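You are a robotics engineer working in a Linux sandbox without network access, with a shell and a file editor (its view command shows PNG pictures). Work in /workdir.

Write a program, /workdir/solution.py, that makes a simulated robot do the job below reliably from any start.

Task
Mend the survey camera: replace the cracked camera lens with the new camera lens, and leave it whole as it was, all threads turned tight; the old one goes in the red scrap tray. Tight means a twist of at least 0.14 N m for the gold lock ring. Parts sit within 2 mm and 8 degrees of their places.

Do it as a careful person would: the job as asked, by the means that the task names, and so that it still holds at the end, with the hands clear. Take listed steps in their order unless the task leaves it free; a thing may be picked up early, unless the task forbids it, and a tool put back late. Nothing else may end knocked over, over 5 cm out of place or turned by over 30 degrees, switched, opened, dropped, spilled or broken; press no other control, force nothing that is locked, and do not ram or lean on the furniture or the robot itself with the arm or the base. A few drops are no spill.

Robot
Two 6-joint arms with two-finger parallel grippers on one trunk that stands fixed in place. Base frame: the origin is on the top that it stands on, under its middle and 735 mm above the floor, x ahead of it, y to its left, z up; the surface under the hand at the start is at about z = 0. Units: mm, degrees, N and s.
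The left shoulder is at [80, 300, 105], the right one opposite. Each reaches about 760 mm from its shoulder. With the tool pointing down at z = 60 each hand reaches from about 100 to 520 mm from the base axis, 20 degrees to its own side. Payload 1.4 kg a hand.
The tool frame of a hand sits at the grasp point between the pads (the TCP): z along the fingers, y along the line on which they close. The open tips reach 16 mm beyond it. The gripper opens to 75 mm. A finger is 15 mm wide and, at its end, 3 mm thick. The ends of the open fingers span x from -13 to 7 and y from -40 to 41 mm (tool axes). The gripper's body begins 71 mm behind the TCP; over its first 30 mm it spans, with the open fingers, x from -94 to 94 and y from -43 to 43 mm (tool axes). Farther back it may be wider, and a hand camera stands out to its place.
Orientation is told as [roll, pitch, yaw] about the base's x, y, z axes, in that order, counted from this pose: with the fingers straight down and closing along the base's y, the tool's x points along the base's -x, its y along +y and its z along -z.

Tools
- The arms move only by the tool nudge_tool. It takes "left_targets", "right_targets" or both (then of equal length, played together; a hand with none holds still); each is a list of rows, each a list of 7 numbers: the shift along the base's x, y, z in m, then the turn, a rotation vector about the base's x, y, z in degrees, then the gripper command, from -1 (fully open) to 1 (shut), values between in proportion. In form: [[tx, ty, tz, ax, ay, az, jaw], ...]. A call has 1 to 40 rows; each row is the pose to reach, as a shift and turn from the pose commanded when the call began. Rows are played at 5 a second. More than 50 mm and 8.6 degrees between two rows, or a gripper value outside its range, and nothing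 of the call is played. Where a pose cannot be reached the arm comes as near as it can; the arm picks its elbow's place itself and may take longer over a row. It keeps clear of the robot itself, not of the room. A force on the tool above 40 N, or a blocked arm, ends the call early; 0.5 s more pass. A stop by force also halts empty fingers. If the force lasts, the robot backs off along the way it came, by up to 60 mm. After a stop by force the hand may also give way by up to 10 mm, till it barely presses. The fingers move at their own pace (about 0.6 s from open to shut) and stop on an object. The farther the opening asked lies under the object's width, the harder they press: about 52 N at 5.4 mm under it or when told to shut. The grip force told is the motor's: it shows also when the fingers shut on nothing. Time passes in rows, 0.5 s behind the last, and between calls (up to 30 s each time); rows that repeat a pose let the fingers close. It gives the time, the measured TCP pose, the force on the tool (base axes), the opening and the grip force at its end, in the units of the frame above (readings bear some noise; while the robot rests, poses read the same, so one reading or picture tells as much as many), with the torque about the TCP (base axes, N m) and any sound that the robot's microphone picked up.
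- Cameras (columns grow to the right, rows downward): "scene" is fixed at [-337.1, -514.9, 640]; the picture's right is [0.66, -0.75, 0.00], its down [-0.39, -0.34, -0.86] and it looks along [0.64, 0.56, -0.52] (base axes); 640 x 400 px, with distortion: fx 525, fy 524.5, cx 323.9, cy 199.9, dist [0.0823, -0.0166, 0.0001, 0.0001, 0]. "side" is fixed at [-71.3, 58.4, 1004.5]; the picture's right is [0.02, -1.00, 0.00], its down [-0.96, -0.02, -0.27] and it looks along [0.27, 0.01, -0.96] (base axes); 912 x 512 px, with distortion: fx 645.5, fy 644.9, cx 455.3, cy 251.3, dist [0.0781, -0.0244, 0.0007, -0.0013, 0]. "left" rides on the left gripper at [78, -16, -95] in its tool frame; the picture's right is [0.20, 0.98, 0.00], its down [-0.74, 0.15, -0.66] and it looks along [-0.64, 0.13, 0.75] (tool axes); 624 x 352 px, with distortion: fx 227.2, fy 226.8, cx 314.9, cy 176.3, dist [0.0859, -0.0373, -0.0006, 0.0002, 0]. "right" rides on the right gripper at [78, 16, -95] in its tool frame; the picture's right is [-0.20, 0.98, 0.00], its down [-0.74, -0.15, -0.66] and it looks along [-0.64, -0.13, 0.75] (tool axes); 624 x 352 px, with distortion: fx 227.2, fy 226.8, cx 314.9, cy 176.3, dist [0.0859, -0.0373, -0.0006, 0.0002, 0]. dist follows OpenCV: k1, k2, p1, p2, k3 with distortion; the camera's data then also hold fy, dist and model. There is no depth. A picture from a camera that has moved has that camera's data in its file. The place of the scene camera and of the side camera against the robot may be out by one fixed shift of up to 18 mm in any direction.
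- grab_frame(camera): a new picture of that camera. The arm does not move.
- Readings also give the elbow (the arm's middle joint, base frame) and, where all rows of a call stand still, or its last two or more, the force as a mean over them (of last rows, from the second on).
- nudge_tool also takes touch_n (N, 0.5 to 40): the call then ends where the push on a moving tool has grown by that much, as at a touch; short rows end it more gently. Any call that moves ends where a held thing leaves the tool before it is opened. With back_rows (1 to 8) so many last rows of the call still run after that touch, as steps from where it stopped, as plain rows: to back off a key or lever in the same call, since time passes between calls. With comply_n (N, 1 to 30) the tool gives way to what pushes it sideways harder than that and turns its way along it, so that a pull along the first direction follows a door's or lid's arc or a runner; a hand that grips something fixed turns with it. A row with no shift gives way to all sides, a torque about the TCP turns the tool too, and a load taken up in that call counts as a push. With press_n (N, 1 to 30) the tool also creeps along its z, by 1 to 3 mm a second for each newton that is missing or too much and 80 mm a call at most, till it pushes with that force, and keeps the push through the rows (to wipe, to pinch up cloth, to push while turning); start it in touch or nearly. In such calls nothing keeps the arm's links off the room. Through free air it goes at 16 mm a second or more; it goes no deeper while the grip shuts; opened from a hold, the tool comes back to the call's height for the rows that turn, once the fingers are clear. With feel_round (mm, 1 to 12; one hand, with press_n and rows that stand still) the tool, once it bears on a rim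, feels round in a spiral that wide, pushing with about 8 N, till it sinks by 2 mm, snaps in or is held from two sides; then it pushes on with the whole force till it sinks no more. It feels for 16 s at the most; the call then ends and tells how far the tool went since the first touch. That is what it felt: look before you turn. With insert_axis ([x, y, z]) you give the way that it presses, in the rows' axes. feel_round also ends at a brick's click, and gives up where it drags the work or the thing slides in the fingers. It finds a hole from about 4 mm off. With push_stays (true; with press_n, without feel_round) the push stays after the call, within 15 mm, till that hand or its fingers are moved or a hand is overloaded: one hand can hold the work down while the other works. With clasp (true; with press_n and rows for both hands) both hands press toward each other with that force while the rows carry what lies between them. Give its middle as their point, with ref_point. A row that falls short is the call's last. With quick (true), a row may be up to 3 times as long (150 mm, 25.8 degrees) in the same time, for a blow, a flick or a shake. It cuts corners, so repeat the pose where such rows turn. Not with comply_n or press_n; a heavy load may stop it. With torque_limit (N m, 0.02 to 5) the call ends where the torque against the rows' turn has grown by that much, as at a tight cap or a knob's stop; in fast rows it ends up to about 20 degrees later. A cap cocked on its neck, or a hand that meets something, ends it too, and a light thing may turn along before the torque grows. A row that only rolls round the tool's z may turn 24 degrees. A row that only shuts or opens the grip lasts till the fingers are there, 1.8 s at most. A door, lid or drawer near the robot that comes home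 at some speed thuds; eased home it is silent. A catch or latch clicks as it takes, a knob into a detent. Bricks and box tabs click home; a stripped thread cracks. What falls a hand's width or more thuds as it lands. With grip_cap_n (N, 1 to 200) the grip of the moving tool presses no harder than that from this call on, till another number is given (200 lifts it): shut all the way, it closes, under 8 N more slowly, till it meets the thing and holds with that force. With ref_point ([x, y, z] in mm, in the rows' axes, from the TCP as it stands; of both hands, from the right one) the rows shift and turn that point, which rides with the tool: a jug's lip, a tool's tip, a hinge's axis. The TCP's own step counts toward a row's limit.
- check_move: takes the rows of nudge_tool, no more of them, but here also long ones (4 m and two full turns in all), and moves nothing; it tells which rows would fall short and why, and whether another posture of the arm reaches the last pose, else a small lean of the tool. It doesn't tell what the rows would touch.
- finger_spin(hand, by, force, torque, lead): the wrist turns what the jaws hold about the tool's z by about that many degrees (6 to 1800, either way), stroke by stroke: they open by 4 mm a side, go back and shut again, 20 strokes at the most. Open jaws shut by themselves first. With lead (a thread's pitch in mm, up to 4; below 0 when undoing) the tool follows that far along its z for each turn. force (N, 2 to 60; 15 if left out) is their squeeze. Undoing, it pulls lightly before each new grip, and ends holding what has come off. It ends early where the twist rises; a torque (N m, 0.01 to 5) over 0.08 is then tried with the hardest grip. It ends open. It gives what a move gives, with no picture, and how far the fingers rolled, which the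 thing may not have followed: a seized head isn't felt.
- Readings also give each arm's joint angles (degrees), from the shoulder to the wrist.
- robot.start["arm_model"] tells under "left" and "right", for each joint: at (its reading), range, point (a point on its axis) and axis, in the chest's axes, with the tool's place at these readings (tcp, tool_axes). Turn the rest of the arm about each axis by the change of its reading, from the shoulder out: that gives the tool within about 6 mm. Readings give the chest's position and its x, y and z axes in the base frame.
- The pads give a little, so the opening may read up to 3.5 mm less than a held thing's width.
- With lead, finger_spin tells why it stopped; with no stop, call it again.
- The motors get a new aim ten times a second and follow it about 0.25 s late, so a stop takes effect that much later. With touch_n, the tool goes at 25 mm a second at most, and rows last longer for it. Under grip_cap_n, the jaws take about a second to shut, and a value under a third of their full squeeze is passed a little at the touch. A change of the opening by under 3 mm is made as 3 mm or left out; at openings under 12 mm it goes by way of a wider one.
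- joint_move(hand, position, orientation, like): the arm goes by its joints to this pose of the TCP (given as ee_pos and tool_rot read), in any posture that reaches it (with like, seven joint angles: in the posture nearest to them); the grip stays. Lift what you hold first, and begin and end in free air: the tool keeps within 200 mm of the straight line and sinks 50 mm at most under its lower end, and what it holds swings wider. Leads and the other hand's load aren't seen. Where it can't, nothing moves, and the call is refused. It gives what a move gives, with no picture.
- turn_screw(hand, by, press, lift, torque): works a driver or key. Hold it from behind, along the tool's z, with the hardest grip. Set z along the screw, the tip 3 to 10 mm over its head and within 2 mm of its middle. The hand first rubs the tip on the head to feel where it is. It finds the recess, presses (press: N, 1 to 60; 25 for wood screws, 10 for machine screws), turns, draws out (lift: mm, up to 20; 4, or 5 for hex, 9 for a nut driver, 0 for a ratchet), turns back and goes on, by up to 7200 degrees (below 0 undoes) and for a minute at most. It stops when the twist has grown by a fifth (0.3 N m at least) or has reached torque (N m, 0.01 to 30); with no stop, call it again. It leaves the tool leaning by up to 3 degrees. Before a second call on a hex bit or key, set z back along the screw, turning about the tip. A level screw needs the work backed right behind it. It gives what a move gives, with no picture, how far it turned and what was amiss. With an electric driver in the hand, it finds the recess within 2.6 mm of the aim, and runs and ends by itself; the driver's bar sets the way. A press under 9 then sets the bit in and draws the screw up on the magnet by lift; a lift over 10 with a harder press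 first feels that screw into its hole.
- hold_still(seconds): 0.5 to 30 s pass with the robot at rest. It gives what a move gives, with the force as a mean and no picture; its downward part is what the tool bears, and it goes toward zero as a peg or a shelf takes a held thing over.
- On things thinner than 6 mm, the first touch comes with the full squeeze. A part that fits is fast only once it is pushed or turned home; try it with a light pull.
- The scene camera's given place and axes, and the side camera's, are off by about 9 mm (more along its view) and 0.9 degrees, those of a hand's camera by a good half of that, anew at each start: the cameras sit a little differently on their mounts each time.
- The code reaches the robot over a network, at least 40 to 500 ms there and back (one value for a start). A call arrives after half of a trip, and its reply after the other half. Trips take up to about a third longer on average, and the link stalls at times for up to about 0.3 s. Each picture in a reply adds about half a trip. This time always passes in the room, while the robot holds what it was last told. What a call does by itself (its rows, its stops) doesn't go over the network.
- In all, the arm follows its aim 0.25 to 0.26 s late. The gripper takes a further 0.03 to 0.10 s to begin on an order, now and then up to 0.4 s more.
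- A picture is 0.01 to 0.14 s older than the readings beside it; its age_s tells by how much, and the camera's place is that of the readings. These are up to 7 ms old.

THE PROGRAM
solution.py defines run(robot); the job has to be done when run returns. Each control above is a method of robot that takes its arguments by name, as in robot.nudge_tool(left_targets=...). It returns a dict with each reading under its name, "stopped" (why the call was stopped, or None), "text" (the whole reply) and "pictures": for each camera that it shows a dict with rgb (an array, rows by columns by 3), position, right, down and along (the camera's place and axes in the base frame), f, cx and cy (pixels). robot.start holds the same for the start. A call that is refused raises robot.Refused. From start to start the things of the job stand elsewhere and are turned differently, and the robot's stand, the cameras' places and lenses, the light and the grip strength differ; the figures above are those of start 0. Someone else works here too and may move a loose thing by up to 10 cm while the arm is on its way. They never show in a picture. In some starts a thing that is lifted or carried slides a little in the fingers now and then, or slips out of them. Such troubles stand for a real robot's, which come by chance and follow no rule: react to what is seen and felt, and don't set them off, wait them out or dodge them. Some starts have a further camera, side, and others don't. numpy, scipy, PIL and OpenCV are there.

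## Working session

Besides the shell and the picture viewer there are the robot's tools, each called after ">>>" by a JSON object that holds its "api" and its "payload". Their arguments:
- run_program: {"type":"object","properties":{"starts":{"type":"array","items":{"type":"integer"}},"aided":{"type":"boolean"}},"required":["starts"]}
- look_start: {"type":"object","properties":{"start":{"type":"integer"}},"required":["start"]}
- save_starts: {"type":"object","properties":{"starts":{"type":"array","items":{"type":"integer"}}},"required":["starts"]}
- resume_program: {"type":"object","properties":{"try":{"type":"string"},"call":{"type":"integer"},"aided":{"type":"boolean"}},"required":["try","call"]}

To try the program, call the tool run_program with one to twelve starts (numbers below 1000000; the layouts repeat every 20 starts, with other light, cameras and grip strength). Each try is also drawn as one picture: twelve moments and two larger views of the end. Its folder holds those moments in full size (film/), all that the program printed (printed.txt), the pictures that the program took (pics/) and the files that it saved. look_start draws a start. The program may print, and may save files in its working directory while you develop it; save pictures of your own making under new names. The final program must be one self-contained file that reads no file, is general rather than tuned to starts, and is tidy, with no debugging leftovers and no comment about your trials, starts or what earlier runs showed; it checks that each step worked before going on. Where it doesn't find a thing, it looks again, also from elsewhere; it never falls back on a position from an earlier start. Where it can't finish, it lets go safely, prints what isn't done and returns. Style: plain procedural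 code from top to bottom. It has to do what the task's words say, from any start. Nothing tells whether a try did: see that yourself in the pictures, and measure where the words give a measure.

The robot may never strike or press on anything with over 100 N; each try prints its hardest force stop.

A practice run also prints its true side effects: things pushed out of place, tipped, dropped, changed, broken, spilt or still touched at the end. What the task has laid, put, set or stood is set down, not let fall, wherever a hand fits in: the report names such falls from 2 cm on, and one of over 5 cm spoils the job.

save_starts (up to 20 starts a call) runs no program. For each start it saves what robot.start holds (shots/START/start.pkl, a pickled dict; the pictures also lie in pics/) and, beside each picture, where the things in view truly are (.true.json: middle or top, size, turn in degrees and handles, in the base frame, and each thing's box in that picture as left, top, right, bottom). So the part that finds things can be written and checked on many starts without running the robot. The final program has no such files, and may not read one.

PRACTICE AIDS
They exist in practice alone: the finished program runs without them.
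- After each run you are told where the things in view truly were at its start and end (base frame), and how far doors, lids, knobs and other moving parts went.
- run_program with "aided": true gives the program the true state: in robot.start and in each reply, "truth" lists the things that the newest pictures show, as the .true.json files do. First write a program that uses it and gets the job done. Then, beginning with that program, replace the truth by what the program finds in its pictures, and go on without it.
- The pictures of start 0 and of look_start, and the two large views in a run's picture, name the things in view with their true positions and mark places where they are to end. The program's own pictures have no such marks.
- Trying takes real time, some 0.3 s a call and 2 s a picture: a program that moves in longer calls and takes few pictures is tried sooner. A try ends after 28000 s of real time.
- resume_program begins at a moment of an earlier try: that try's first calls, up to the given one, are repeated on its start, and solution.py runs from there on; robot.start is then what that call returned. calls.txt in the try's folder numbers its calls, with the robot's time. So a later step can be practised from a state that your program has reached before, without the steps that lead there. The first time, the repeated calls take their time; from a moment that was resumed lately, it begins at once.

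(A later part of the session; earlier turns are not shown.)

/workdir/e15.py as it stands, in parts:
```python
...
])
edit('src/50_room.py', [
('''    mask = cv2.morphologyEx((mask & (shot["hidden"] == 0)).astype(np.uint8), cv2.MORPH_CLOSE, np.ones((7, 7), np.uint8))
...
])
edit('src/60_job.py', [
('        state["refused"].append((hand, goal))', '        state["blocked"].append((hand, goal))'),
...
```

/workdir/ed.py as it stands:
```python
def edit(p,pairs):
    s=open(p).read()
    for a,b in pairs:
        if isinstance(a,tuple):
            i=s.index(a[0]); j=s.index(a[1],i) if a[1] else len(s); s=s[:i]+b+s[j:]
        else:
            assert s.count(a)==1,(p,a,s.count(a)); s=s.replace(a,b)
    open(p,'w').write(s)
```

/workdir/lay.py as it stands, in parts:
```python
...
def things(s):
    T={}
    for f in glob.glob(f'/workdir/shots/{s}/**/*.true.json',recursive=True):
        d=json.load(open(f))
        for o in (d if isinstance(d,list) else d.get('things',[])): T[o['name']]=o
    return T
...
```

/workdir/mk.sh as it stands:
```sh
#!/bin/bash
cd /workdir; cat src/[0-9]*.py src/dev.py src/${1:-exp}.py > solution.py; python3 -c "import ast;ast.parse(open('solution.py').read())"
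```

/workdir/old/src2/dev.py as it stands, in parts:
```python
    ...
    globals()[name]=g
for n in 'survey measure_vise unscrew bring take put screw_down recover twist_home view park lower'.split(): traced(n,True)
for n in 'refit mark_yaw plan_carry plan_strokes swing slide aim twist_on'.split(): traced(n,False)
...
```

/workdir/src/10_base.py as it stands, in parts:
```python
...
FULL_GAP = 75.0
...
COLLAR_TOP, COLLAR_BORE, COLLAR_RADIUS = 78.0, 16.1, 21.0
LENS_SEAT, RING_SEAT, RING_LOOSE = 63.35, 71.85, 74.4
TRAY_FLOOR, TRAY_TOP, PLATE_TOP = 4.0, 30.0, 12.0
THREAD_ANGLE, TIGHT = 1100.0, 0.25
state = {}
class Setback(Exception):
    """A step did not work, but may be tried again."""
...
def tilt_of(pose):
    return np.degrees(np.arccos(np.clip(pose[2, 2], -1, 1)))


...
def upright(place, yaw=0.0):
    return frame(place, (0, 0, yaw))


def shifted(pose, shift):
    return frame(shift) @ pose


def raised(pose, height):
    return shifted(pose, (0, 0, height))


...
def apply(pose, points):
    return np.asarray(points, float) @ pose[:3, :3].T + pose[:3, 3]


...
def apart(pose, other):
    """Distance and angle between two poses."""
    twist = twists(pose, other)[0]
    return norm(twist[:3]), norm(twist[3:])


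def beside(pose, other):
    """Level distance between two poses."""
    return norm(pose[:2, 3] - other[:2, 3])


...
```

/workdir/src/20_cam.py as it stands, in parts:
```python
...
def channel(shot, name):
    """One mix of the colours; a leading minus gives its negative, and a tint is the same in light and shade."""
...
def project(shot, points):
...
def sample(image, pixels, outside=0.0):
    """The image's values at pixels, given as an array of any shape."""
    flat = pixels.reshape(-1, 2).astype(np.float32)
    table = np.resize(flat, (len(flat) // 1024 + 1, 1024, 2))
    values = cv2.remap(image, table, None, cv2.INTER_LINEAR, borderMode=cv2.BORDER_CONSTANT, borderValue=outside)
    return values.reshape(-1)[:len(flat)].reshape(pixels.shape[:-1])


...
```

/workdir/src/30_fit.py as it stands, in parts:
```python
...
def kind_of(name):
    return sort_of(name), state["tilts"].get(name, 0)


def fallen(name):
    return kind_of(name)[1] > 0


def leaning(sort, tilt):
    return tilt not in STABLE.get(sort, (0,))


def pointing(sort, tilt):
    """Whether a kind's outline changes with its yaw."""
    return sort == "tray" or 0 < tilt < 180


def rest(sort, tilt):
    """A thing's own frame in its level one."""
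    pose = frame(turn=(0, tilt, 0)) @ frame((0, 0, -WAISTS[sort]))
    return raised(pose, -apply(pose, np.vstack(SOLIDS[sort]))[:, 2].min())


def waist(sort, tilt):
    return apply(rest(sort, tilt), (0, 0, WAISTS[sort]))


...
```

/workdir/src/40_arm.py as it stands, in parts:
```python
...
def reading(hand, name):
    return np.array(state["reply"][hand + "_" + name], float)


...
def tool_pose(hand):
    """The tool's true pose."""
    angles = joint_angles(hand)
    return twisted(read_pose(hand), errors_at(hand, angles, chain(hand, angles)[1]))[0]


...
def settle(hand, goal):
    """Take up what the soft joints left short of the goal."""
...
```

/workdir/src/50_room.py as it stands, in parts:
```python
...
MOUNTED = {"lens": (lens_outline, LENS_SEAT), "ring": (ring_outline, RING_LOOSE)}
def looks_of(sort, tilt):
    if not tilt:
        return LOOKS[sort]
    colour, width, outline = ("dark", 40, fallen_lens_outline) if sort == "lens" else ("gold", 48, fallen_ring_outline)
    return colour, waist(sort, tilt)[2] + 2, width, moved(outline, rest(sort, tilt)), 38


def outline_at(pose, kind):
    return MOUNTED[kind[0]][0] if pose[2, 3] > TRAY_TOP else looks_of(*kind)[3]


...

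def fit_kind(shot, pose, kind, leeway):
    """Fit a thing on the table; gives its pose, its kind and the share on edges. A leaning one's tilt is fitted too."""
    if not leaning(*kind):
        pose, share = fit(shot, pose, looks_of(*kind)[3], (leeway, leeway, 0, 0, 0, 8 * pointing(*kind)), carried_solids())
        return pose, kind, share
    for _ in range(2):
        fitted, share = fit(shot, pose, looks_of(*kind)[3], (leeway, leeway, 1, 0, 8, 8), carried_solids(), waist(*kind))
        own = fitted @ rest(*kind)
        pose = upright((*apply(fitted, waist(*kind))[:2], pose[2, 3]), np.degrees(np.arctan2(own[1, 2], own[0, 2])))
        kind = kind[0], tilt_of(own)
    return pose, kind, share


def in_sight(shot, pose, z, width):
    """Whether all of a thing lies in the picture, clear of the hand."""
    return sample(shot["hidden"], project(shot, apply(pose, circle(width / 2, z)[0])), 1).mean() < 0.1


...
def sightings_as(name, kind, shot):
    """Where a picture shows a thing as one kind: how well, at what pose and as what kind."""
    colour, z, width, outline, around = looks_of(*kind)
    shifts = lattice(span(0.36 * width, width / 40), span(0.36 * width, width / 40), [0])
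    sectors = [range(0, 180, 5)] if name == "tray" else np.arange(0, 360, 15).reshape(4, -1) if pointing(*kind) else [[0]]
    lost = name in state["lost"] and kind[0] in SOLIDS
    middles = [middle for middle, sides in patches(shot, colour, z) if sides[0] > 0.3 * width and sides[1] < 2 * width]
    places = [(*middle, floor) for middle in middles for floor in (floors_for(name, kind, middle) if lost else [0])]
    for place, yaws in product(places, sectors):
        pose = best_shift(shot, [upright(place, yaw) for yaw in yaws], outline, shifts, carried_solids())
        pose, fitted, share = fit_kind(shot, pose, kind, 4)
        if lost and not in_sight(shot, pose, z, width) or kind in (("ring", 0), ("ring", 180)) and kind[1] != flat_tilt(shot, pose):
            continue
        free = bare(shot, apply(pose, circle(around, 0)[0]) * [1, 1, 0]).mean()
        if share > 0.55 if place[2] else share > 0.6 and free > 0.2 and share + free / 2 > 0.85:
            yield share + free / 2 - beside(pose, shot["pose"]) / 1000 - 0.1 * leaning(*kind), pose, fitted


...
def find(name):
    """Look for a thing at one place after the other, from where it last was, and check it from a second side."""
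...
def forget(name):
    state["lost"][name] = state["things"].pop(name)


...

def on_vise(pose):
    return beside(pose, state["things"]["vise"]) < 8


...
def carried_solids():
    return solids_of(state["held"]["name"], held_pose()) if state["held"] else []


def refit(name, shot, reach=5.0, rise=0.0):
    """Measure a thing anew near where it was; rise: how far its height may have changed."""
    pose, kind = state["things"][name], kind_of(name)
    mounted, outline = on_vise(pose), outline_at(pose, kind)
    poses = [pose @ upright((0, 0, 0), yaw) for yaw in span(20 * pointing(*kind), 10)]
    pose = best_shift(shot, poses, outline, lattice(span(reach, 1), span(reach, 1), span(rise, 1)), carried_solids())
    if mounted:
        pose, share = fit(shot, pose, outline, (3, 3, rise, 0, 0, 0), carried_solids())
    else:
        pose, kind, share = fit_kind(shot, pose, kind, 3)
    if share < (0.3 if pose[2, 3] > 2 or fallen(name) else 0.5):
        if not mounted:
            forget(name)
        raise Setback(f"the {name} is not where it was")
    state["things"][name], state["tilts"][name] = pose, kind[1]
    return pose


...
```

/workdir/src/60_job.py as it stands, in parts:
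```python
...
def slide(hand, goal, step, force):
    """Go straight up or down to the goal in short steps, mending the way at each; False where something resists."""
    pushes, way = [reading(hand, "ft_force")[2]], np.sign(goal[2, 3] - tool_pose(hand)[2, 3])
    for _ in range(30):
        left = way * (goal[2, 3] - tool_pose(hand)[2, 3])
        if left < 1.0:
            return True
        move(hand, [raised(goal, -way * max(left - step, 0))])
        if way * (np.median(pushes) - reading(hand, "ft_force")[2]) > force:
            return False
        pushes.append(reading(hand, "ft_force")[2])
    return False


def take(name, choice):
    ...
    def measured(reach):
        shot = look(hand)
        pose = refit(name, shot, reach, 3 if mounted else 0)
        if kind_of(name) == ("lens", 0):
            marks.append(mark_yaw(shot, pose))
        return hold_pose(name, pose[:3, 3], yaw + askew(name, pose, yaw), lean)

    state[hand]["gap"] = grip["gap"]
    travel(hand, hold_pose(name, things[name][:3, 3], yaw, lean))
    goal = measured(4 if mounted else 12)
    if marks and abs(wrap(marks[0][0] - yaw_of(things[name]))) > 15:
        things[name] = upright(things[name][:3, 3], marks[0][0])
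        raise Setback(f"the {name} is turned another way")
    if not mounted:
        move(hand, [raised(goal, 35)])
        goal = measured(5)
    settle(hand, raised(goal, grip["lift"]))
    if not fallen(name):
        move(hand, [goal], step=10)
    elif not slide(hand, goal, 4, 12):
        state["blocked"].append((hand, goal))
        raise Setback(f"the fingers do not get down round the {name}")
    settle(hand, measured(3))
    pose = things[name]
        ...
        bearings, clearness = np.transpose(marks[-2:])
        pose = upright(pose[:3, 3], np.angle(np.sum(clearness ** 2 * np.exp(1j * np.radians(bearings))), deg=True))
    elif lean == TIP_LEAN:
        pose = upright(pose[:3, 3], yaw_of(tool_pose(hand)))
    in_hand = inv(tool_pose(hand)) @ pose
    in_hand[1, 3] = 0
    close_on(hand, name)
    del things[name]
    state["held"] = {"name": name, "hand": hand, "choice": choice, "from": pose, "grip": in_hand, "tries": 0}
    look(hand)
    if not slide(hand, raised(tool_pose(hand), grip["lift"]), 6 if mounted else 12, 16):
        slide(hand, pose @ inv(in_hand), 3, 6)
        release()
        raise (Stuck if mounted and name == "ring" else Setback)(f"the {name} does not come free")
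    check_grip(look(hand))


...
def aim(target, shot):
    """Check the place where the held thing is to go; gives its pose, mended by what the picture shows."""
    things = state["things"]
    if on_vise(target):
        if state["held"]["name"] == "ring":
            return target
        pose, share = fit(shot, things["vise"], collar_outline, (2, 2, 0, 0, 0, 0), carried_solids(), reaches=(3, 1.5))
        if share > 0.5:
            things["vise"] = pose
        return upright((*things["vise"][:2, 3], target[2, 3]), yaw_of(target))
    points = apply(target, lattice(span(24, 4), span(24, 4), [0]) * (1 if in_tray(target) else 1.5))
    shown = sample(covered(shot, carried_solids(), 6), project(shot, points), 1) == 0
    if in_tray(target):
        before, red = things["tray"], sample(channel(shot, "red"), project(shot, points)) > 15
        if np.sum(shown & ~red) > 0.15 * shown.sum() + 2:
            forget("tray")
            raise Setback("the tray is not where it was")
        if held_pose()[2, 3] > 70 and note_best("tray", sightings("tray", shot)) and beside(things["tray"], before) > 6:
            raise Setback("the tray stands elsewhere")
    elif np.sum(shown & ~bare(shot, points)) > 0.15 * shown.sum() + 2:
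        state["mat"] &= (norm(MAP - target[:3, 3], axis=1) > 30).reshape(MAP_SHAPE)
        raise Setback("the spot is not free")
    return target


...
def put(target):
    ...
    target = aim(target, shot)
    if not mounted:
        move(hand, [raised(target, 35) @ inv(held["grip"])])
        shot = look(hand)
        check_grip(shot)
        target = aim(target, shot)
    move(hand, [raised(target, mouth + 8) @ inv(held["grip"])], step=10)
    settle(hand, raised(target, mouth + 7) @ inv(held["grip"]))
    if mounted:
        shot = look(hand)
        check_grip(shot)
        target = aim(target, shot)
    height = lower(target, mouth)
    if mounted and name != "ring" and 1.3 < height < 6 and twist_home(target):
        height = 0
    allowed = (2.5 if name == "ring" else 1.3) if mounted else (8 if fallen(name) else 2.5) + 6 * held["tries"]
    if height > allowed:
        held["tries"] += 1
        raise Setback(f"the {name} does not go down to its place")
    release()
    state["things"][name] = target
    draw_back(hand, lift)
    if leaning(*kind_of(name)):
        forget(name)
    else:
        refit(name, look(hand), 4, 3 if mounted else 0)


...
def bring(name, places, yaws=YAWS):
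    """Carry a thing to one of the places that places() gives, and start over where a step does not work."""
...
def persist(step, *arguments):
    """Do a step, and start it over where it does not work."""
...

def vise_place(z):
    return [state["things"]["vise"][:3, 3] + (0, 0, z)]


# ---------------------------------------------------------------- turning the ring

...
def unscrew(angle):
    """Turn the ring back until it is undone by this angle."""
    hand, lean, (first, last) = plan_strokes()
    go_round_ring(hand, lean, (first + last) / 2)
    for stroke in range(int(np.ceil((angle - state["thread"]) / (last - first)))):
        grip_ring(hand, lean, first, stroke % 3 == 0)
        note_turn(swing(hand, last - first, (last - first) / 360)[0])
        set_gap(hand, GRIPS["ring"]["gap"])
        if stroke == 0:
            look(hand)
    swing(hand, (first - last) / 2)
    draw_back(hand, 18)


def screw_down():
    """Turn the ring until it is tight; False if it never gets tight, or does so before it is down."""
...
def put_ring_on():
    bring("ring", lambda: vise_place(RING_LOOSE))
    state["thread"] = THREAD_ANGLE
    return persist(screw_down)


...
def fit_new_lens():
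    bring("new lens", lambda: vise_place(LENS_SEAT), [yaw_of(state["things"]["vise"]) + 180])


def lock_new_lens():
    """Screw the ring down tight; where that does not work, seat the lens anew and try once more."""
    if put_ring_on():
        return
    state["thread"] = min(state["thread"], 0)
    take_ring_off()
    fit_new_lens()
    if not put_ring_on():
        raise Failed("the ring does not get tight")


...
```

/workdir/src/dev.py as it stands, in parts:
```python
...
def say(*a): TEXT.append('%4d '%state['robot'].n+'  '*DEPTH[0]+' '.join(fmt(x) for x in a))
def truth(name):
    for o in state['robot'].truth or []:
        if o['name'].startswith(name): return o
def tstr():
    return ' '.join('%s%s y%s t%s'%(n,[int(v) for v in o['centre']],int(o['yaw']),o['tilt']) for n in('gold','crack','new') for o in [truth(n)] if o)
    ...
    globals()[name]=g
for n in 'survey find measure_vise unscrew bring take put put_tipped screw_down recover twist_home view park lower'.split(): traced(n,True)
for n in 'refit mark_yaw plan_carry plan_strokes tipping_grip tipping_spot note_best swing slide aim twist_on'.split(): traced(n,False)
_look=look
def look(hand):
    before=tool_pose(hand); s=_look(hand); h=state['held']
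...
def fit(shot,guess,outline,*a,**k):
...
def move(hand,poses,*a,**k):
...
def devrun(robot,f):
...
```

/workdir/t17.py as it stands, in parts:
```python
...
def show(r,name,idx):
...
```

View /workdir/v/a.png

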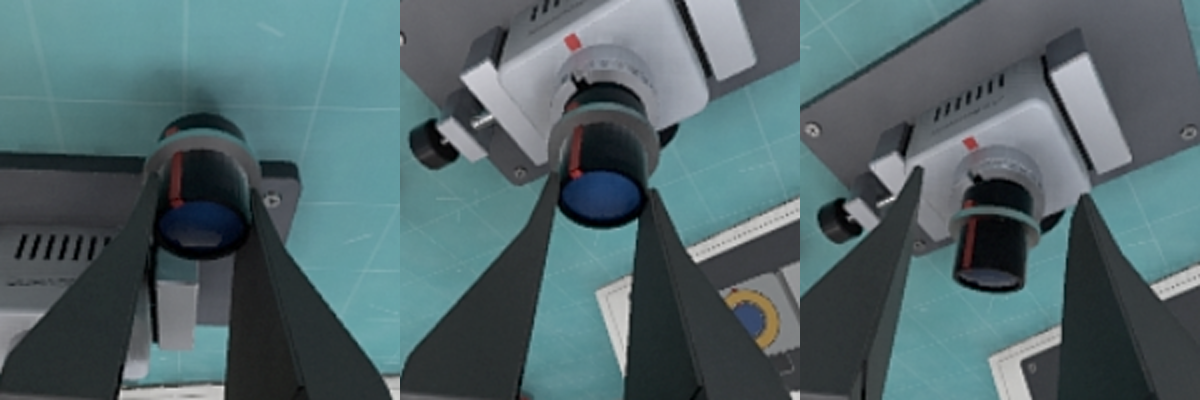

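```bash
cd /workdir; cat > e16.py <<'EOF'
from ed import edit
edit('src/50_room.py', [
('''    return MOUNTED[kind[0]][0] if pose[2, 3] > TRAY_TOP else looks_of(*kind)[3]''',
 '''    return MOUNTED[kind[0]][0] if pose[2, 3] > TRAY_TOP and not kind[1] else looks_of(*kind)[3]'''),
(('def fit_kind(','def in_sight('),
'''def fit_kind(shot, pose, kind, leeway):
    """Fit a loose thing; gives its pose, its kind and the share on edges. A leaning one's tilt is fitted too."""
    if not leaning(*kind):
        pose, share = fit(shot, pose, looks_of(*kind)[3], (leeway, leeway, 0, 0, 0, 8 * pointing(*kind)), carried_solids())
        return pose, kind, share
    for _ in range(2):
        fitted, share = fit(shot, pose, looks_of(*kind)[3], (leeway, leeway, 1, 0, 8, 8), carried_solids(), waist(*kind))
        own, middle = fitted @ rest(*kind), apply(fitted, waist(*kind))
        kind = kind[0], tilt_of(own)
        floor = middle[2] - waist(*kind)[2] if pose[2, 3] > TRAY_TOP else pose[2, 3]
        pose = upright((*middle[:2], floor), np.degrees(np.arctan2(own[1, 2], own[0, 2])))
    return pose, kind, share


'''),
('''    for place, yaws in product(places, sectors):
''','''    if lost and 0 < kind[1] < 30 and in_sight(shot, state["things"]["vise"], COLLAR_TOP, width):
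        places += [mount_place(MOUNTED[kind[0]][1] + rise) for rise in (4, 12)]
    for place, yaws in product(places, sectors):
'''),
('''def on_vise(pose):
    return beside(pose, state["things"]["vise"]) < 8
''','''def mount_place(z):
    return state["things"]["vise"][:3, 3] + (0, 0, z)


def on_vise(pose):
    return beside(pose, state["things"]["vise"]) < 18


def seated(name):
    """Whether a thing stands upright on the mount; looks for it where that is not known."""
    find(name)
    return on_vise(state["things"][name]) and not fallen(name)
'''),
('''    mounted, outline = on_vise(pose), outline_at(pose, kind)
''','''    outline = outline_at(pose, kind)
'''),
('''    if mounted:
        pose, share = fit(shot, pose, outline, (3, 3, rise''','''    if seated(name):
        pose, share = fit(shot, pose, outline, (3, 3, rise'''),
('''        if not mounted:
            forget(name)
''','''        forget(name)
'''),
])
edit('src/60_job.py', [
('''        if way * (np.median(pushes) - reading(hand, "ft_force")[2]) > force:
            return False
''','''        if way * (np.median(pushes) - reading(hand, "ft_force")[2]) > force or way < 0 and beside(tool_pose(hand), goal) > 4.5:
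            return False
'''),
('''"grip": in_hand, "tries": 0}''','''"grip": in_hand, "first grip": in_hand,
                     "tries": 0}'''),
('''    things = state["things"]
    if on_vise(target):
        if state["held"]["name"] == "ring":
''','''    things, held = state["things"], state["held"]
    if on_vise(target):
        if apart(held["grip"], held["first grip"])[0] > 8:
            held["tries"] = 3
            raise Setback(f"the {held['name']} has slid too far in the fingers")
        if held["name"] == "ring":
'''),
(('        before, red = things["tray"]','    elif np.sum(shown & ~bare'),
'''        red = sample(channel(shot, "red"), project(shot, points)) > 15
        if np.sum(shown & ~red) > 0.15 * shown.sum() + 2:
            forget("tray")
            raise Setback("the tray is not where it was")
        pose, share = fit(shot, things["tray"], tray_outline, (3, 3, 0, 0, 0, 2), carried_solids())
        if share > 0.5:
            things["tray"] = pose
'''),
('''def vise_place(z):
    return [state["things"]["vise"][:3, 3] + (0, 0, z)]


''',''),
('''    """Turn the ring back until it is undone by this angle."""
''','''    """Turn the ring back until it is undone by this angle."""
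    if not seated("ring"):
        return
'''),
('''    bring("ring", lambda: vise_place(RING_LOOSE))
    state["thread"] = THREAD_ANGLE
    return persist(screw_down)
''','''    if not seated("ring"):
        bring("ring", lambda: [mount_place(RING_LOOSE)])
        state["thread"] = THREAD_ANGLE
    return screw_down()
'''),
('lambda: vise_place(LENS_SEAT)','lambda: [mount_place(LENS_SEAT)]'),
('    if put_ring_on():','    if persist(put_ring_on):'),
('    if not put_ring_on():','    if not persist(put_ring_on):'),
])
EOF
python3 e16.py; ./mk.sh; cat > t31.py <<'EOF'
from t17 import *
show('runs/031_start52','new lens',[35,36,40])
show('runs/030_start52','new lens',[33,34,104,108])
EOF
python3 t31.py; cat > s2.py <<'EOF'
import glob,re,numpy as np
M=[]
for f in sorted(glob.glob('runs/0[23]*_start*/log.txt')):
    run=[]
    for l in open(f):
        if '.move 1 ' in l: run.append(np.array(re.search(r'miss \[(.*?)\]',l).group(1).split(),float))
        elif ' slide ' in l:
            st=float(l.split()[-4]); fo=float(l.split()[-3])
            if fo in (9,5,12) and run:
                m=max(np.hypot(r[0],r[1]) for r in (run if fo!=12 else run[-5:])); M.append(m)
                if m>3.6: print(f[5:16],l.split()[0],round(m,1),fo,l.split()[-1],end='; ')
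            run=[]
        else: run=[]
print(len(M),np.percentile(M,[50,90,99]))
EOF
python3 s2.py
```

```text
031_start52 35 (22, 192) [(23, 0.65, 3, 68, -42), (23, 0.65, 3, 67, -42), (23, 0.64, 3, 67, -42), (23, 0.64, 3, 67, -42)] 3.8s
031_start52 36 (22, 178) [(23, 0.7, 3, 68, -42), (23, 0.69, 3, 68, -42), (23, 0.69, 3, 68, -42), (25, 0.56, 5, 71, -36)] 6.6s
031_start52 40 (22, 175) [(23, 0.71, 3, 67, -43), (22, 0.71, 3, 67, -43), (23, 0.7, 3, 68, -43), (23, 0.69, 3, 68, -43)] 3.4s
030_start52 33 (103, 247) [(103, 0.87, 2, 0, -154)] 15.9s
030_start52 34 (103, 252) [(103, 1.02, 2, 0, -154)] 6.3s
030_start52 104 (0, 334) [] 11.0s
030_start52 108 (0, 365) [] 10.3sTraceback (most recent call last):
  File "/workdir/s2.py", line 8, in <module>
    st=float(l.split()[-4]); fo=float(l.split()[-3])
ValueError: could not convert string to float: 'now'
```

```bash
cd /workdir; sed -i "s/elif ' slide ' in l:/elif ' slide ' in l and '->' in l:/" s2.py; python3 s2.py; cat > src/crook.py <<'EOF'
RNG=np.random.default_rng(0); ARMED=[None]
_lower=lower
def lower(target,mouth):
    if not ARMED[0] or not on_vise(target): return _lower(target,mouth)
    off,up=ARMED[0].pop(0); held=state['held']; hand=held['hand']; a=RNG.uniform(0,6.28)
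    settle(hand,shifted(tool_pose(hand),(off*np.cos(a),off*np.sin(a),up)))
    state[hand]['gap']=FULL_GAP; move(hand,[tool_pose(hand)],wait=8); look(hand)
    say('DROP',off,tstr()); raise Setback('dropped')
_find=find
def find(name):
    new=name not in state['things']
    try: _find(name)
    finally:
        if new and name in('ring','old lens','new lens'):
            o=truth({'ring':'gold','old lens':'crack','new lens':'new'}[name]); p=state['things'].get(name)
            print(' ',name[:3],o and ([int(v) for v in o['centre']],o['tilt']),'seen',None if p is None else (int(kind_of(name)[1]),o and int(norm(p[:2,3]-o['centre'][:2])),int(p[2,3])))
_fnl=fit_new_lens
def fit_new_lens():
    global RNG
    RNG=np.random.default_rng(int(state['robot'].start['pictures']['left']['f']*1000))
    ARMED[0]=[(3,0),(6,-3),(10,0)]; _fnl(); ARMED[0]=[(4,0),(8,-2),(14,0)]
_run=run
def run(robot): devrun(robot,_run)
EOF
./mk.sh crook
```

```text
030_start57 233 3.8 9.0 False; 031_start52 224 9.7 9.0 True; 031_start52 226 7.6 5.0 False; 632 [0.96678454 1.83820547 3.08619821]
```

>>> {"api": "run_program", "payload": {"starts": [1,4,12], "aided": true}}

```text
start 1: the program ran to its end; ended at 2226 s after 1106 calls; force stops 0; side effects: none; picture: runs/032_start1/film.png
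truly, at the start (base frame, mm): new camera lens middle [236.0, 198.0, 20.0], turned -1.0 degrees; gold lock ring middle [280.0, 50.0, 79.0], turned -90.0 degrees; cracked camera lens middle [280.0, 50.0, 83.0], turned -90.0 degrees; optic scrap top [250.0, -185.0, 4.0], turned -94.0 degrees; leaflet middle [490.0, 147.0, 133.0], turned -87.0 degrees; red scrap tray middle [250.0, -185.0, 15.0], turned -94.0 degrees; red motor arm middle [620.0, -270.0, 25.0], turned 170.0 degrees; black cell carrier middle [520.0, -470.0, 49.0], turned -100.0 degrees
truly, at the end (base frame, mm): new camera lens middle [280.0, 50.0, 83.0], turned -89.0 degrees; gold lock ring middle [305.0, 70.0, 85.0], turned 123.0 degrees; cracked camera lens middle [258.0, -165.0, 24.0], turned -109.0 degrees; optic scrap top [250.0, -185.0, 4.0], turned -94.0 degrees; red scrap tray middle [250.0, -185.0, 15.0], turned -94.0 degrees; black cell carrier middle [520.0, -470.0, 49.0], turned -100.0 degrees; leaflet middle [490.0, 147.0, 133.0], turned -87.0 degrees; red motor arm middle [620.0, -270.0, 25.0], turned 170.0 degrees
  new ([285, 46, 92], 33) seen (33, 0, 66)
  new ([300, 224, 20], 0) seen (0, 1, 0)
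  new ([282, 44, 92], 32) seen (32, 0, 65)
  new ([141, -40, 20], 0) seen (0, 1, 0)
  new ([281, 56, 92], 33) seen (32, 2, 67)
  new ([142, -77, 20], 0) seen (0, 1, 0)
  rin ([353, 11, 15], 160) seen (162, 2, 0)
  rin ([141, 44, 9], 175) seen (180, 1, 0)
  rin ([215, 483, 7], 0) seen (0, 0, 0)
  rin ([305, 70, 85], 90) seen None
Stopped: the ring was not found. Not done: screwing the lock ring tight.
cpu 255 thread 1306 setbacks ["dropped')", "dropped')", "the new lens does not come free')", "the new lens does not come free')", "the new lens does not come free')", "dropped')"]

start 4: the program ran to its end; ended at 1623 s after 1030 calls; force stops 0; side effects: none; picture: runs/032_start4/film.png
truly, at the start (base frame, mm): new camera lens middle [238.0, 47.0, 20.0], turned 61.0 degrees; gold lock ring middle [330.0, 0.0, 79.0], turned -90.0 degrees; cracked camera lens middle [330.0, 0.0, 83.0], turned -90.0 degrees; optic scrap top [300.0, -235.0, 4.0], turned -94.0 degrees; red scrap tray middle [300.0, -235.0, 15.0], turned -94.0 degrees; red motor arm middle [670.0, -320.0, 25.0], turned 170.0 degrees; black cell carrier middle [570.0, -520.0, 49.0], turned -100.0 degrees; leaflet middle [588.0, -41.0, 133.0], turned -106.0 degrees
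truly, at the end (base frame, mm): new camera lens middle [330.0, 0.0, 83.0], turned -90.0 degrees; gold lock ring middle [330.0, 0.0, 79.0], turned -138.0 degrees; cracked camera lens middle [309.0, -214.0, 24.0], turned -119.0 degrees; optic scrap top [300.0, -235.0, 4.0], turned -94.0 degrees; red scrap tray middle [300.0, -235.0, 15.0], turned -94.0 degrees; black cell carrier middle [570.0, -520.0, 49.0], turned -100.0 degrees; red motor arm middle [670.0, -320.0, 25.0], turned 170.0 degrees
  new ([334, -5, 92], 30) seen (30, 1, 65)
  new ([174, 77, 20], 0) seen (0, 0, 0)
  new ([334, -5, 92], 34) seen (34, 1, 66)
  new ([169, 74, 20], 0) seen (0, 1, 0)
  new ([326, -11, 98], 0) seen (0, 0, 77)
  new ([179, 60, 20], 0) seen (0, 0, 0)
  rin ([125, -79, 7], 0) seen (0, 0, 0)
  rin ([481, -32, 21], 142) seen (139, 0, 0)
  rin ([190, -58, 7], 180) seen (180, 0, 0)
  rin ([319, 309, 7], 0) seen (0, 0, 0)
  rin ([327, 8, 94], 42) seen (41, 1, 70)
  rin ([188, 50, 7], 0) seen (0, 1, 0)
  rin ([480, 27, 7], 0) seen (0, 1, 0)
Done: the new lens is locked in, and the cracked one lies in the tray.
cpu 169 thread 18 setbacks ["dropped')", "dropped')", "the hand fell short')", "dropped')", "the ring is not where it was') share ", "dropped')"]

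start 12: the program ran to its end; ended at 1977 s after 1223 calls; force stops 0; side effects: none; picture: runs/032_start12/film.png
truly, at the start (base frame, mm): new camera lens middle [248.0, 207.0, 20.0], turned -59.0 degrees; gold lock ring middle [330.0, 150.0, 79.0], turned -90.0 degrees; cracked camera lens middle [330.0, 150.0, 83.0], turned -90.0 degrees; optic scrap top [300.0, -85.0, 4.0], turned -94.0 degrees; leaflet middle [584.0, 254.0, 133.0], turned -79.0 degrees; black cell carrier middle [570.0, -370.0, 49.0], turned -100.0 degrees; red scrap tray middle [300.0, -85.0, 15.0], turned -94.0 degrees; red motor arm middle [670.0, -170.0, 25.0], turned 170.0 degrees
truly, at the end (base frame, mm): new camera lens middle [330.0, 150.0, 83.0], turned -88.0 degrees; gold lock ring middle [330.0, 150.0, 79.0], turned 22.0 degrees; cracked camera lens middle [293.0, -61.0, 24.0], turned -110.0 degrees; optic scrap top [300.0, -85.0, 4.0], turned -94.0 degrees; black cell carrier middle [570.0, -370.0, 49.0], turned -100.0 degrees; red scrap tray middle [300.0, -85.0, 15.0], turned -94.0 degrees; leaflet middle [584.0, 254.0, 133.0], turned -79.0 degrees
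  new ([336, 147, 92], 33) seen (34, 3, 67)
  new ([205, 133, 20], 0) seen (0, 3, 0)
  new ([186, 210, 20], 0) seen (0, 2, 0)
  new ([332, 144, 92], 31) seen (31, 1, 66)
  new ([190, 175, 20], 0) seen (0, 3, 0)
  new ([329, 138, 98], 0) seen (0, 3, 77)
  new ([200, 163, 20], 0) seen (0, 3, 0)
  rin ([330, 150, 82], 0) seen (0, 3, 74)
  rin ([336, 159, 93], 46) seen (46, 3, 70)
  rin ([188, 158, 7], 0) seen (0, 3, 0)
  rin ([425, 109, 7], 180) seen (180, 2, 0)
  rin ([204, 477, 7], 0) seen (0, 3, 0)
Done: the new lens is locked in, and the cracked one lies in the tray.
cpu 230 thread 14 setbacks ["dropped')", "the new lens is not where it was') sh", "dropped')", "the new lens does not come free')", "dropped')", "the hand fell short')"]
```

```bash
cd /workdir; grep -B12 -m1 "does not come free" runs/032_start1/log.txt | sed -E 's/jump \([^)]*\)//; s/ +/ /g; s/gold\[[^c]*//; s/crack\[[^n]*//' | cut -c1-150; grep -B7 -m1 "fell short" runs/032_start4/log.txt | sed -E 's/jump \([^)]*\)//; s/ +/ /g; s/gold\[[^c]*//; s/crack\[[^n]*//' | cut -c1-170;  grep -B4 -m1 "fell short" runs/032_start12/log.txt | sed -E 's/jump \([^)]*\)//; s/ +/ /g; s/gold\[[^c]*//; s/crack\[[^n]*//' | cut -c1-170
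```

```text
 317 .move 1 <[282.3 45.1 95.8] y-71.9 t8.0> miss [-0.4 0.3 1.4 -0. 0. 0.3] F [-0.1 0.3 2.5] gap 56.0
 318 .move 1 <[282.3 45.1 95.8] y-71.9 t8.0> miss [ 0.3 -0.4 -0.1 -0. 0. 0.4] F [-0.1 0.2 1.6] gap 56.0
 318 slide left <[282.3 45.1 95.8] y-71.9 t8.0> 4 12 -> True
 319 look 57 left sure <[282.8 45.5 96.1] y-71.5 t8.0> F [-0.1 0.2 1.6] gap 56.0 new[282, 44, 92] y-90 t32
 319 find new lens
 319 refit new lens shot 3 3 -> <[283.2 44. 67. ] y-72.2 t0.0> share 0.83
 320 .move 1 <[282.8 45.5 96.1] y-71.5 t8.0> miss [-0.8 -0. -0.2 -0.2 0.2 -0.1] F [ 1.5 -2.3 5.5] gap 41.6
 321 look 58 left sure <[282.1 45.4 95.5] y-71.6 t8.1> F [ 1.5 -2.3 5.5] gap 41.6 new[282, 44, 92] y-90 t32
 322 .move 1 <[282.1 45.4 101.5] y-71.6 t8.1> miss [ 0.7 0.1 -5.1 0. -0.1 0. ] F [ -5.2 3.6 -13. ] gap 41.6
 322 slide left <[282.1 45.4 117.5] y-71.6 t8.1> 6 16 -> False
 322 slide left <[282.7 45.4 96.1] y-71.5 t8.0> 3 6 -> True
 323 .move 1 <[282.8 45.5 98.4] y-71.5 t8.1> miss [ 1.3 -1.4 3.8 -0.2 -0.1 -0. ] F [-1.8 2.3 -1.5] gap 56.6
 323 EXC take Setback('the new lens does not come free')
 313 tipping_grip new lens -> None
 313 plan_carry new lens ([180. 60. 0.], [320. 220. 0.], [320. 320. 0.], [300. 420. 0.], [ 300. -420. 0.]) array36 -> ((left, 8, 310), <[180. 60. 0.] y-60.0 t0.0>, True)
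 315 take new lens (left, 8, 310)
 317 .move 24 <[333.1 -3. 140. ] y-50.0 t8.0> miss [ 0.9 -2.6 3.3 -0.8 -0.7 -1. ] F [-1.6 1.9 -0.6] gap 56.9
 318 look 58 left sure <[334.7 -5.2 143.4] y-50.8 t9.2> F [-1.6 1.9 -0.6] gap 56.9 new[334, -5, 92] y-100 t34
 318 find new lens
 318 refit new lens shot 4 3 -> <[333.7 -3.8 65.9] y-51.4 t0.0> share 0.95
 318 EXC take Setback('the hand fell short')
 445 .move 11 <[327.9 134.3 140. ] y-140.0 t0.0> miss [-1.5 -3.2 -1.3 -0.3 0.7 0.3] F [ 1.8 -1.1 0.9] gap 56.6
 446 look 81 left sure <[326. 130.7 138.2] y-139.4 t1.0> F [ 1.8 -1.1 0.9] gap 56.6 new[329, 138, 98] y-90 t0
 446 find new lens
 446 refit new lens shot 4 3 -> <[328. 135.1 78.5] y-154.9 t0.0> share 0.67
 446 EXC take Setback('the hand fell short')
```

```bash
cd /workdir; python3 - <<'EOF'
from ed import edit
edit('src/60_job.py',[('''    if not mounted:
        move(hand, [raised(goal, 35)])
        goal = measured(5)
''','''    move(hand, [raised(goal, grip["lift"] if mounted else 35)])
    if not mounted:
        goal = measured(5)
''')])
edit('src/dev.py',[("'survey find measure_vise","'survey measure_vise"),("_look=look\n","""_f0=find
def find(name):
    if name not in state['things']: say('find',name)
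    _f0(name)
_look=look
""")])
EOF
./mk.sh; cp -r src old/src6
```

```text
(no output)
```

>>> {"api": "run_program", "payload": {"starts": [60,61,62,63,64,65,66,67,68,69,70,71], "aided": true}}

```text
start 60: the program ran to its end; ended at 586 s after 373 calls; force stops 0; side effects: none; picture: runs/033_start60/film.png
truly, at the start (base frame, mm): new camera lens middle [150.0, 25.0, 20.0], turned 8.0 degrees; gold lock ring middle [230.0, 100.0, 79.0], turned -90.0 degrees; cracked camera lens middle [230.0, 100.0, 83.0], turned -90.0 degrees; optic scrap top [200.0, -135.0, 4.0], turned -94.0 degrees; black cell carrier middle [470.0, -420.0, 49.0], turned -100.0 degrees; leaflet middle [512.0, 142.0, 133.0], turned -90.0 degrees; red motor arm middle [570.0, -220.0, 25.0], turned 170.0 degrees; red scrap tray middle [200.0, -135.0, 15.0], turned -94.0 degrees
truly, at the end (base frame, mm): new camera lens middle [230.0, 100.0, 83.0], turned -91.0 degrees; gold lock ring middle [230.0, 100.0, 79.0], turned 135.0 degrees; cracked camera lens middle [203.0, -113.0, 24.0], turned 149.0 degrees; optic scrap top [200.0, -135.0, 4.0], turned -94.0 degrees; black cell carrier middle [470.0, -420.0, 49.0], turned -100.0 degrees; red scrap tray middle [200.0, -135.0, 15.0], turned -94.0 degrees; leaflet middle [512.0, 142.0, 133.0], turned -90.0 degrees; red motor arm middle [570.0, -220.0, 25.0], turned 170.0 degrees
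Done: the new lens is locked in, and the cracked one lies in the tray.
cpu 15 thread 12 setbacks []

start 61: the program ran to its end; ended at 681 s after 370 calls; force stops 0; side effects: none; picture: runs/033_start61/film.png
truly, at the start (base frame, mm): new camera lens middle [236.0, 198.0, 20.0], turned -1.0 degrees; gold lock ring middle [280.0, 50.0, 79.0], turned -90.0 degrees; cracked camera lens middle [280.0, 50.0, 83.0], turned -90.0 degrees; optic scrap top [250.0, -185.0, 4.0], turned -94.0 degrees; leaflet middle [490.0, 147.0, 133.0], turned -87.0 degrees; red scrap tray middle [250.0, -185.0, 15.0], turned -94.0 degrees; red motor arm middle [620.0, -270.0, 25.0], turned 170.0 degrees; black cell carrier middle [520.0, -470.0, 49.0], turned -100.0 degrees
truly, at the end (base frame, mm): new camera lens middle [280.0, 50.0, 83.0], turned -91.0 degrees; gold lock ring middle [280.0, 50.0, 79.0], turned 93.0 degrees; cracked camera lens middle [258.0, -165.0, 24.0], turned -109.0 degrees; optic scrap top [250.0, -185.0, 4.0], turned -94.0 degrees; red scrap tray middle [250.0, -185.0, 15.0], turned -94.0 degrees; black cell carrier middle [520.0, -470.0, 49.0], turned -100.0 degrees; leaflet middle [490.0, 147.0, 133.0], turned -87.0 degrees; red motor arm middle [620.0, -270.0, 25.0], turned 170.0 degrees
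Done: the new lens is locked in, and the cracked one lies in the tray.
cpu 16 thread -36 setbacks []

start 62: the program ran to its end; ended at 620 s after 387 calls; force stops 0; side effects: none; picture: runs/033_start62/film.png
truly, at the start (base frame, mm): new camera lens middle [360.0, 117.0, 20.0], turned -19.0 degrees; gold lock ring middle [380.0, 0.0, 79.0], turned -90.0 degrees; cracked camera lens middle [380.0, 0.0, 83.0], turned -90.0 degrees; optic scrap top [350.0, -235.0, 4.0], turned -94.0 degrees; red scrap tray middle [350.0, -235.0, 15.0], turned -94.0 degrees; red motor arm middle [720.0, -320.0, 25.0], turned 170.0 degrees; black cell carrier middle [620.0, -520.0, 49.0], turned -100.0 degrees; leaflet middle [614.0, 3.0, 133.0], turned -96.0 degrees
truly, at the end (base frame, mm): new camera lens middle [380.0, 0.0, 83.0], turned -91.0 degrees; gold lock ring middle [380.0, 0.0, 79.0], turned 126.0 degrees; cracked camera lens middle [359.0, -214.0, 24.0], turned -113.0 degrees; optic scrap top [350.0, -235.0, 4.0], turned -94.0 degrees; red scrap tray middle [350.0, -235.0, 15.0], turned -94.0 degrees; black cell carrier middle [620.0, -520.0, 49.0], turned -100.0 degrees
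Done: the new lens is locked in, and the cracked one lies in the tray.
cpu 17 thread -7 setbacks []

start 63: the program ran to its end; ended at 686 s after 382 calls; force stops 0; side effects: none; picture: runs/033_start63/film.png
truly, at the start (base frame, mm): new camera lens middle [111.0, 144.0, 20.0], turned -161.0 degrees; gold lock ring middle [280.0, 100.0, 79.0], turned -90.0 degrees; cracked camera lens middle [280.0, 100.0, 83.0], turned -90.0 degrees; optic scrap top [250.0, -135.0, 4.0], turned -94.0 degrees; black cell carrier middle [520.0, -420.0, 49.0], turned -100.0 degrees; red motor arm middle [620.0, -220.0, 25.0], turned 170.0 degrees; red scrap tray middle [250.0, -135.0, 15.0], turned -94.0 degrees; leaflet middle [580.0, 92.0, 133.0], turned -86.0 degrees
truly, at the end (base frame, mm): new camera lens middle [280.0, 100.0, 83.0], turned -89.0 degrees; gold lock ring middle [280.0, 100.0, 79.0], turned 132.0 degrees; cracked camera lens middle [261.0, -113.0, 24.0], turned -110.0 degrees; optic scrap top [250.0, -135.0, 4.0], turned -94.0 degrees; black cell carrier middle [520.0, -420.0, 49.0], turned -100.0 degrees; red scrap tray middle [250.0, -135.0, 15.0], turned -94.0 degrees; red motor arm middle [620.0, -220.0, 25.0], turned 170.0 degrees
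Done: the new lens is locked in, and the cracked one lies in the tray.
cpu 16 thread 18 setbacks []

start 64: the program ran to its end; ended at 717 s after 396 calls; force stops 0; side effects: none; picture: runs/033_start64/film.png
truly, at the start (base frame, mm): new camera lens middle [238.0, 47.0, 20.0], turned 61.0 degrees; gold lock ring middle [330.0, 0.0, 79.0], turned -90.0 degrees; cracked camera lens middle [330.0, 0.0, 83.0], turned -90.0 degrees; optic scrap top [300.0, -235.0, 4.0], turned -94.0 degrees; red scrap tray middle [300.0, -235.0, 15.0], turned -94.0 degrees; red motor arm middle [670.0, -320.0, 25.0], turned 170.0 degrees; black cell carrier middle [570.0, -520.0, 49.0], turned -100.0 degrees; leaflet middle [588.0, -41.0, 133.0], turned -106.0 degrees
truly, at the end (base frame, mm): new camera lens middle [330.0, 0.0, 83.0], turned -89.0 degrees; gold lock ring middle [330.0, 0.0, 79.0], turned 141.0 degrees; cracked camera lens middle [309.0, -214.0, 24.0], turned -118.0 degrees; optic scrap top [300.0, -235.0, 4.0], turned -94.0 degrees; red scrap tray middle [300.0, -235.0, 15.0], turned -94.0 degrees; black cell carrier middle [570.0, -520.0, 49.0], turned -100.0 degrees
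Done: the new lens is locked in, and the cracked one lies in the tray.
cpu 16 thread 15 setbacks []

start 65: the program ran to its end; ended at 744 s after 394 calls; force stops 0; side effects: none; picture: runs/033_start65/film.png
truly, at the start (base frame, mm): new camera lens middle [219.0, 158.0, 20.0], turned -130.0 degrees; gold lock ring middle [230.0, 0.0, 79.0], turned -90.0 degrees; cracked camera lens middle [230.0, 0.0, 83.0], turned -90.0 degrees; optic scrap top [200.0, -235.0, 4.0], turned -94.0 degrees; red motor arm middle [570.0, -320.0, 25.0], turned 170.0 degrees; red scrap tray middle [200.0, -235.0, 15.0], turned -94.0 degrees; black cell carrier middle [470.0, -520.0, 49.0], turned -100.0 degrees; leaflet middle [452.0, 8.0, 133.0], turned -94.0 degrees
truly, at the end (base frame, mm): new camera lens middle [230.0, 0.0, 83.0], turned -91.0 degrees; gold lock ring middle [230.0, 0.0, 79.0], turned 104.0 degrees; cracked camera lens middle [208.0, -214.0, 24.0], turned -159.0 degrees; optic scrap top [200.0, -235.0, 4.0], turned -94.0 degrees; red scrap tray middle [200.0, -235.0, 15.0], turned -94.0 degrees; black cell carrier middle [470.0, -520.0, 49.0], turned -100.0 degrees; red motor arm middle [570.0, -320.0, 25.0], turned 170.0 degrees
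Done: the new lens is locked in, and the cracked one lies in the tray.
cpu 21 thread -12 setbacks ["the new lens is not where it was') sh"]

start 66: the program ran to its end; ended at 669 s after 409 calls; force stops 0; side effects: none; picture: runs/033_start66/film.png
truly, at the start (base frame, mm): new camera lens middle [316.0, 100.0, 20.0], turned 109.0 degrees; gold lock ring middle [280.0, -50.0, 79.0], turned -90.0 degrees; cracked camera lens middle [280.0, -50.0, 83.0], turned -90.0 degrees; optic scrap top [250.0, -285.0, 4.0], turned -94.0 degrees; red scrap tray middle [250.0, -285.0, 15.0], turned -94.0 degrees; red motor arm middle [620.0, -370.0, 25.0], turned 170.0 degrees; leaflet middle [555.0, 64.0, 133.0], turned -84.0 degrees; black cell carrier middle [520.0, -570.0, 49.0], turned -100.0 degrees
truly, at the end (base frame, mm): new camera lens middle [280.0, -50.0, 83.0], turned -89.0 degrees; gold lock ring middle [280.0, -50.0, 79.0], turned 121.0 degrees; cracked camera lens middle [250.0, -262.0, 24.0], turned -1.0 degrees; optic scrap top [250.0, -285.0, 4.0], turned -94.0 degrees; red scrap tray middle [250.0, -285.0, 15.0], turned -94.0 degrees; black cell carrier middle [520.0, -570.0, 49.0], turned -100.0 degrees; red motor arm middle [620.0, -370.0, 25.0], turned 170.0 degrees
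Done: the new lens is locked in, and the cracked one lies in the tray.
cpu 41 thread 15 setbacks ['stopped in row 6 (right hand): the he', "the old lens is turned another way')"]

start 67: the program ran to its end; ended at 660 s after 405 calls; force stops 0; side effects: none; picture: runs/033_start67/film.png
truly, at the start (base frame, mm): new camera lens middle [205.0, 228.0, 20.0], turned -74.0 degrees; gold lock ring middle [230.0, 100.0, 79.0], turned -90.0 degrees; cracked camera lens middle [230.0, 100.0, 83.0], turned -90.0 degrees; optic scrap top [200.0, -135.0, 4.0], turned -94.0 degrees; black cell carrier middle [470.0, -420.0, 49.0], turned -100.0 degrees; red motor arm middle [570.0, -220.0, 25.0], turned 170.0 degrees; leaflet middle [478.0, 120.0, 133.0], turned -76.0 degrees; red scrap tray middle [200.0, -135.0, 15.0], turned -94.0 degrees
truly, at the end (base frame, mm): new camera lens middle [230.0, 100.0, 83.0], turned -90.0 degrees; gold lock ring middle [230.0, 100.0, 79.0], turned 138.0 degrees; cracked camera lens middle [203.0, -112.0, 24.0], turned -111.0 degrees; optic scrap top [200.0, -135.0, 4.0], turned -94.0 degrees; black cell carrier middle [470.0, -420.0, 49.0], turned -100.0 degrees; red scrap tray middle [200.0, -135.0, 15.0], turned -94.0 degrees; leaflet middle [478.0, 120.0, 133.0], turned -76.0 degrees; red motor arm middle [570.0, -220.0, 25.0], turned 170.0 degrees
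Done: the new lens is locked in, and the cracked one lies in the tray.
cpu 19 thread 14 setbacks ['the new lens has slid too far in the ']

start 68: the program ran to its end; ended at 642 s after 391 calls; force stops 0; side effects: none; picture: runs/033_start68/film.png
truly, at the start (base frame, mm): new camera lens middle [269.0, 199.0, 20.0], turned 62.0 degrees; gold lock ring middle [380.0, 0.0, 79.0], turned -90.0 degrees; cracked camera lens middle [380.0, 0.0, 83.0], turned -90.0 degrees; optic scrap top [350.0, -235.0, 4.0], turned -94.0 degrees; red scrap tray middle [350.0, -235.0, 15.0], turned -94.0 degrees; leaflet middle [555.0, 46.0, 133.0], turned -97.0 degrees; red motor arm middle [720.0, -320.0, 25.0], turned 170.0 degrees; black cell carrier middle [620.0, -520.0, 49.0], turned -100.0 degrees
truly, at the end (base frame, mm): new camera lens middle [380.0, 0.0, 83.0], turned -91.0 degrees; gold lock ring middle [380.0, 0.0, 79.0], turned 138.0 degrees; cracked camera lens middle [358.0, -215.0, 24.0], turned -109.0 degrees; optic scrap top [350.0, -235.0, 4.0], turned -94.0 degrees; red scrap tray middle [350.0, -235.0, 15.0], turned -94.0 degrees; black cell carrier middle [620.0, -520.0, 49.0], turned -100.0 degrees
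Done: the new lens is locked in, and the cracked one lies in the tray.
cpu 16 thread 4 setbacks []

start 69: the program ran to its end; ended at 667 s after 406 calls; force stops 0; side effects: none; picture: runs/033_start69/film.png
truly, at the start (base frame, mm): new camera lens middle [265.0, 277.0, 20.0], turned 115.0 degrees; gold lock ring middle [230.0, 50.0, 79.0], turned -90.0 degrees; cracked camera lens middle [230.0, 50.0, 83.0], turned -90.0 degrees; optic scrap top [200.0, -185.0, 4.0], turned -94.0 degrees; red motor arm middle [570.0, -270.0, 25.0], turned 170.0 degrees; black cell carrier middle [470.0, -470.0, 49.0], turned -100.0 degrees; leaflet middle [492.0, 176.0, 133.0], turned -72.0 degrees; red scrap tray middle [200.0, -185.0, 15.0], turned -94.0 degrees
truly, at the end (base frame, mm): new camera lens middle [230.0, 50.0, 83.0], turned -91.0 degrees; gold lock ring middle [230.0, 50.0, 79.0], turned 122.0 degrees; cracked camera lens middle [193.0, -161.0, 24.0], turned 149.0 degrees; optic scrap top [200.0, -185.0, 4.0], turned -94.0 degrees; black cell carrier middle [470.0, -470.0, 49.0], turned -100.0 degrees; red scrap tray middle [200.0, -185.0, 15.0], turned -94.0 degrees; leaflet middle [492.0, 176.0, 133.0], turned -72.0 degrees; red motor arm middle [570.0, -270.0, 25.0], turned 170.0 degrees
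Done: the new lens is locked in, and the cracked one lies in the tray.
cpu 19 thread 15 setbacks ['the new lens has slid too far in the ', 'stopped in row 5 (left hand): the hel']

start 70: the program ran to its end; ended at 661 s after 380 calls; force stops 0; side effects: none; picture: runs/033_start70/film.png
truly, at the start (base frame, mm): new camera lens middle [148.0, 182.0, 20.0], turned 124.0 degrees; gold lock ring middle [230.0, 0.0, 79.0], turned -90.0 degrees; cracked camera lens middle [230.0, 0.0, 83.0], turned -90.0 degrees; optic scrap top [200.0, -235.0, 4.0], turned -94.0 degrees; red motor arm middle [570.0, -320.0, 25.0], turned 170.0 degrees; red scrap tray middle [200.0, -235.0, 15.0], turned -94.0 degrees; black cell carrier middle [470.0, -520.0, 49.0], turned -100.0 degrees; leaflet middle [543.0, 70.0, 133.0], turned -92.0 degrees
truly, at the end (base frame, mm): new camera lens middle [230.0, 0.0, 83.0], turned -90.0 degrees; gold lock ring middle [230.0, 0.0, 79.0], turned 140.0 degrees; cracked camera lens middle [209.0, -213.0, 24.0], turned -159.0 degrees; optic scrap top [200.0, -235.0, 4.0], turned -94.0 degrees; red scrap tray middle [200.0, -235.0, 15.0], turned -94.0 degrees; black cell carrier middle [470.0, -520.0, 49.0], turned -100.0 degrees; red motor arm middle [570.0, -320.0, 25.0], turned 170.0 degrees
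Done: the new lens is locked in, and the cracked one lies in the tray.
cpu 16 thread 17 setbacks ["the new lens is turned another way')"]

start 71: the program ran to its end; ended at 572 s after 358 calls; force stops 0; side effects: none; picture: runs/033_start71/film.png
truly, at the start (base frame, mm): new camera lens middle [268.0, 423.0, 20.0], turned 137.0 degrees; gold lock ring middle [280.0, 100.0, 79.0], turned -90.0 degrees; cracked camera lens middle [280.0, 100.0, 83.0], turned -90.0 degrees; optic scrap top [250.0, -135.0, 4.0], turned -94.0 degrees; black cell carrier middle [520.0, -420.0, 49.0], turned -100.0 degrees; red motor arm middle [620.0, -220.0, 25.0], turned 170.0 degrees; red scrap tray middle [250.0, -135.0, 15.0], turned -94.0 degrees
truly, at the end (base frame, mm): new camera lens middle [280.0, 100.0, 83.0], turned -91.0 degrees; gold lock ring middle [280.0, 100.0, 79.0], turned 137.0 degrees; cracked camera lens middle [251.0, -112.0, 24.0], turned -111.0 degrees; optic scrap top [250.0, -135.0, 4.0], turned -94.0 degrees; black cell carrier middle [520.0, -420.0, 49.0], turned -100.0 degrees; red scrap tray middle [250.0, -135.0, 15.0], turned -94.0 degrees; red motor arm middle [620.0, -220.0, 25.0], turned 170.0 degrees
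Done: the new lens is locked in, and the cracked one lies in the tray.
cpu 15 thread 19 setbacks []
```

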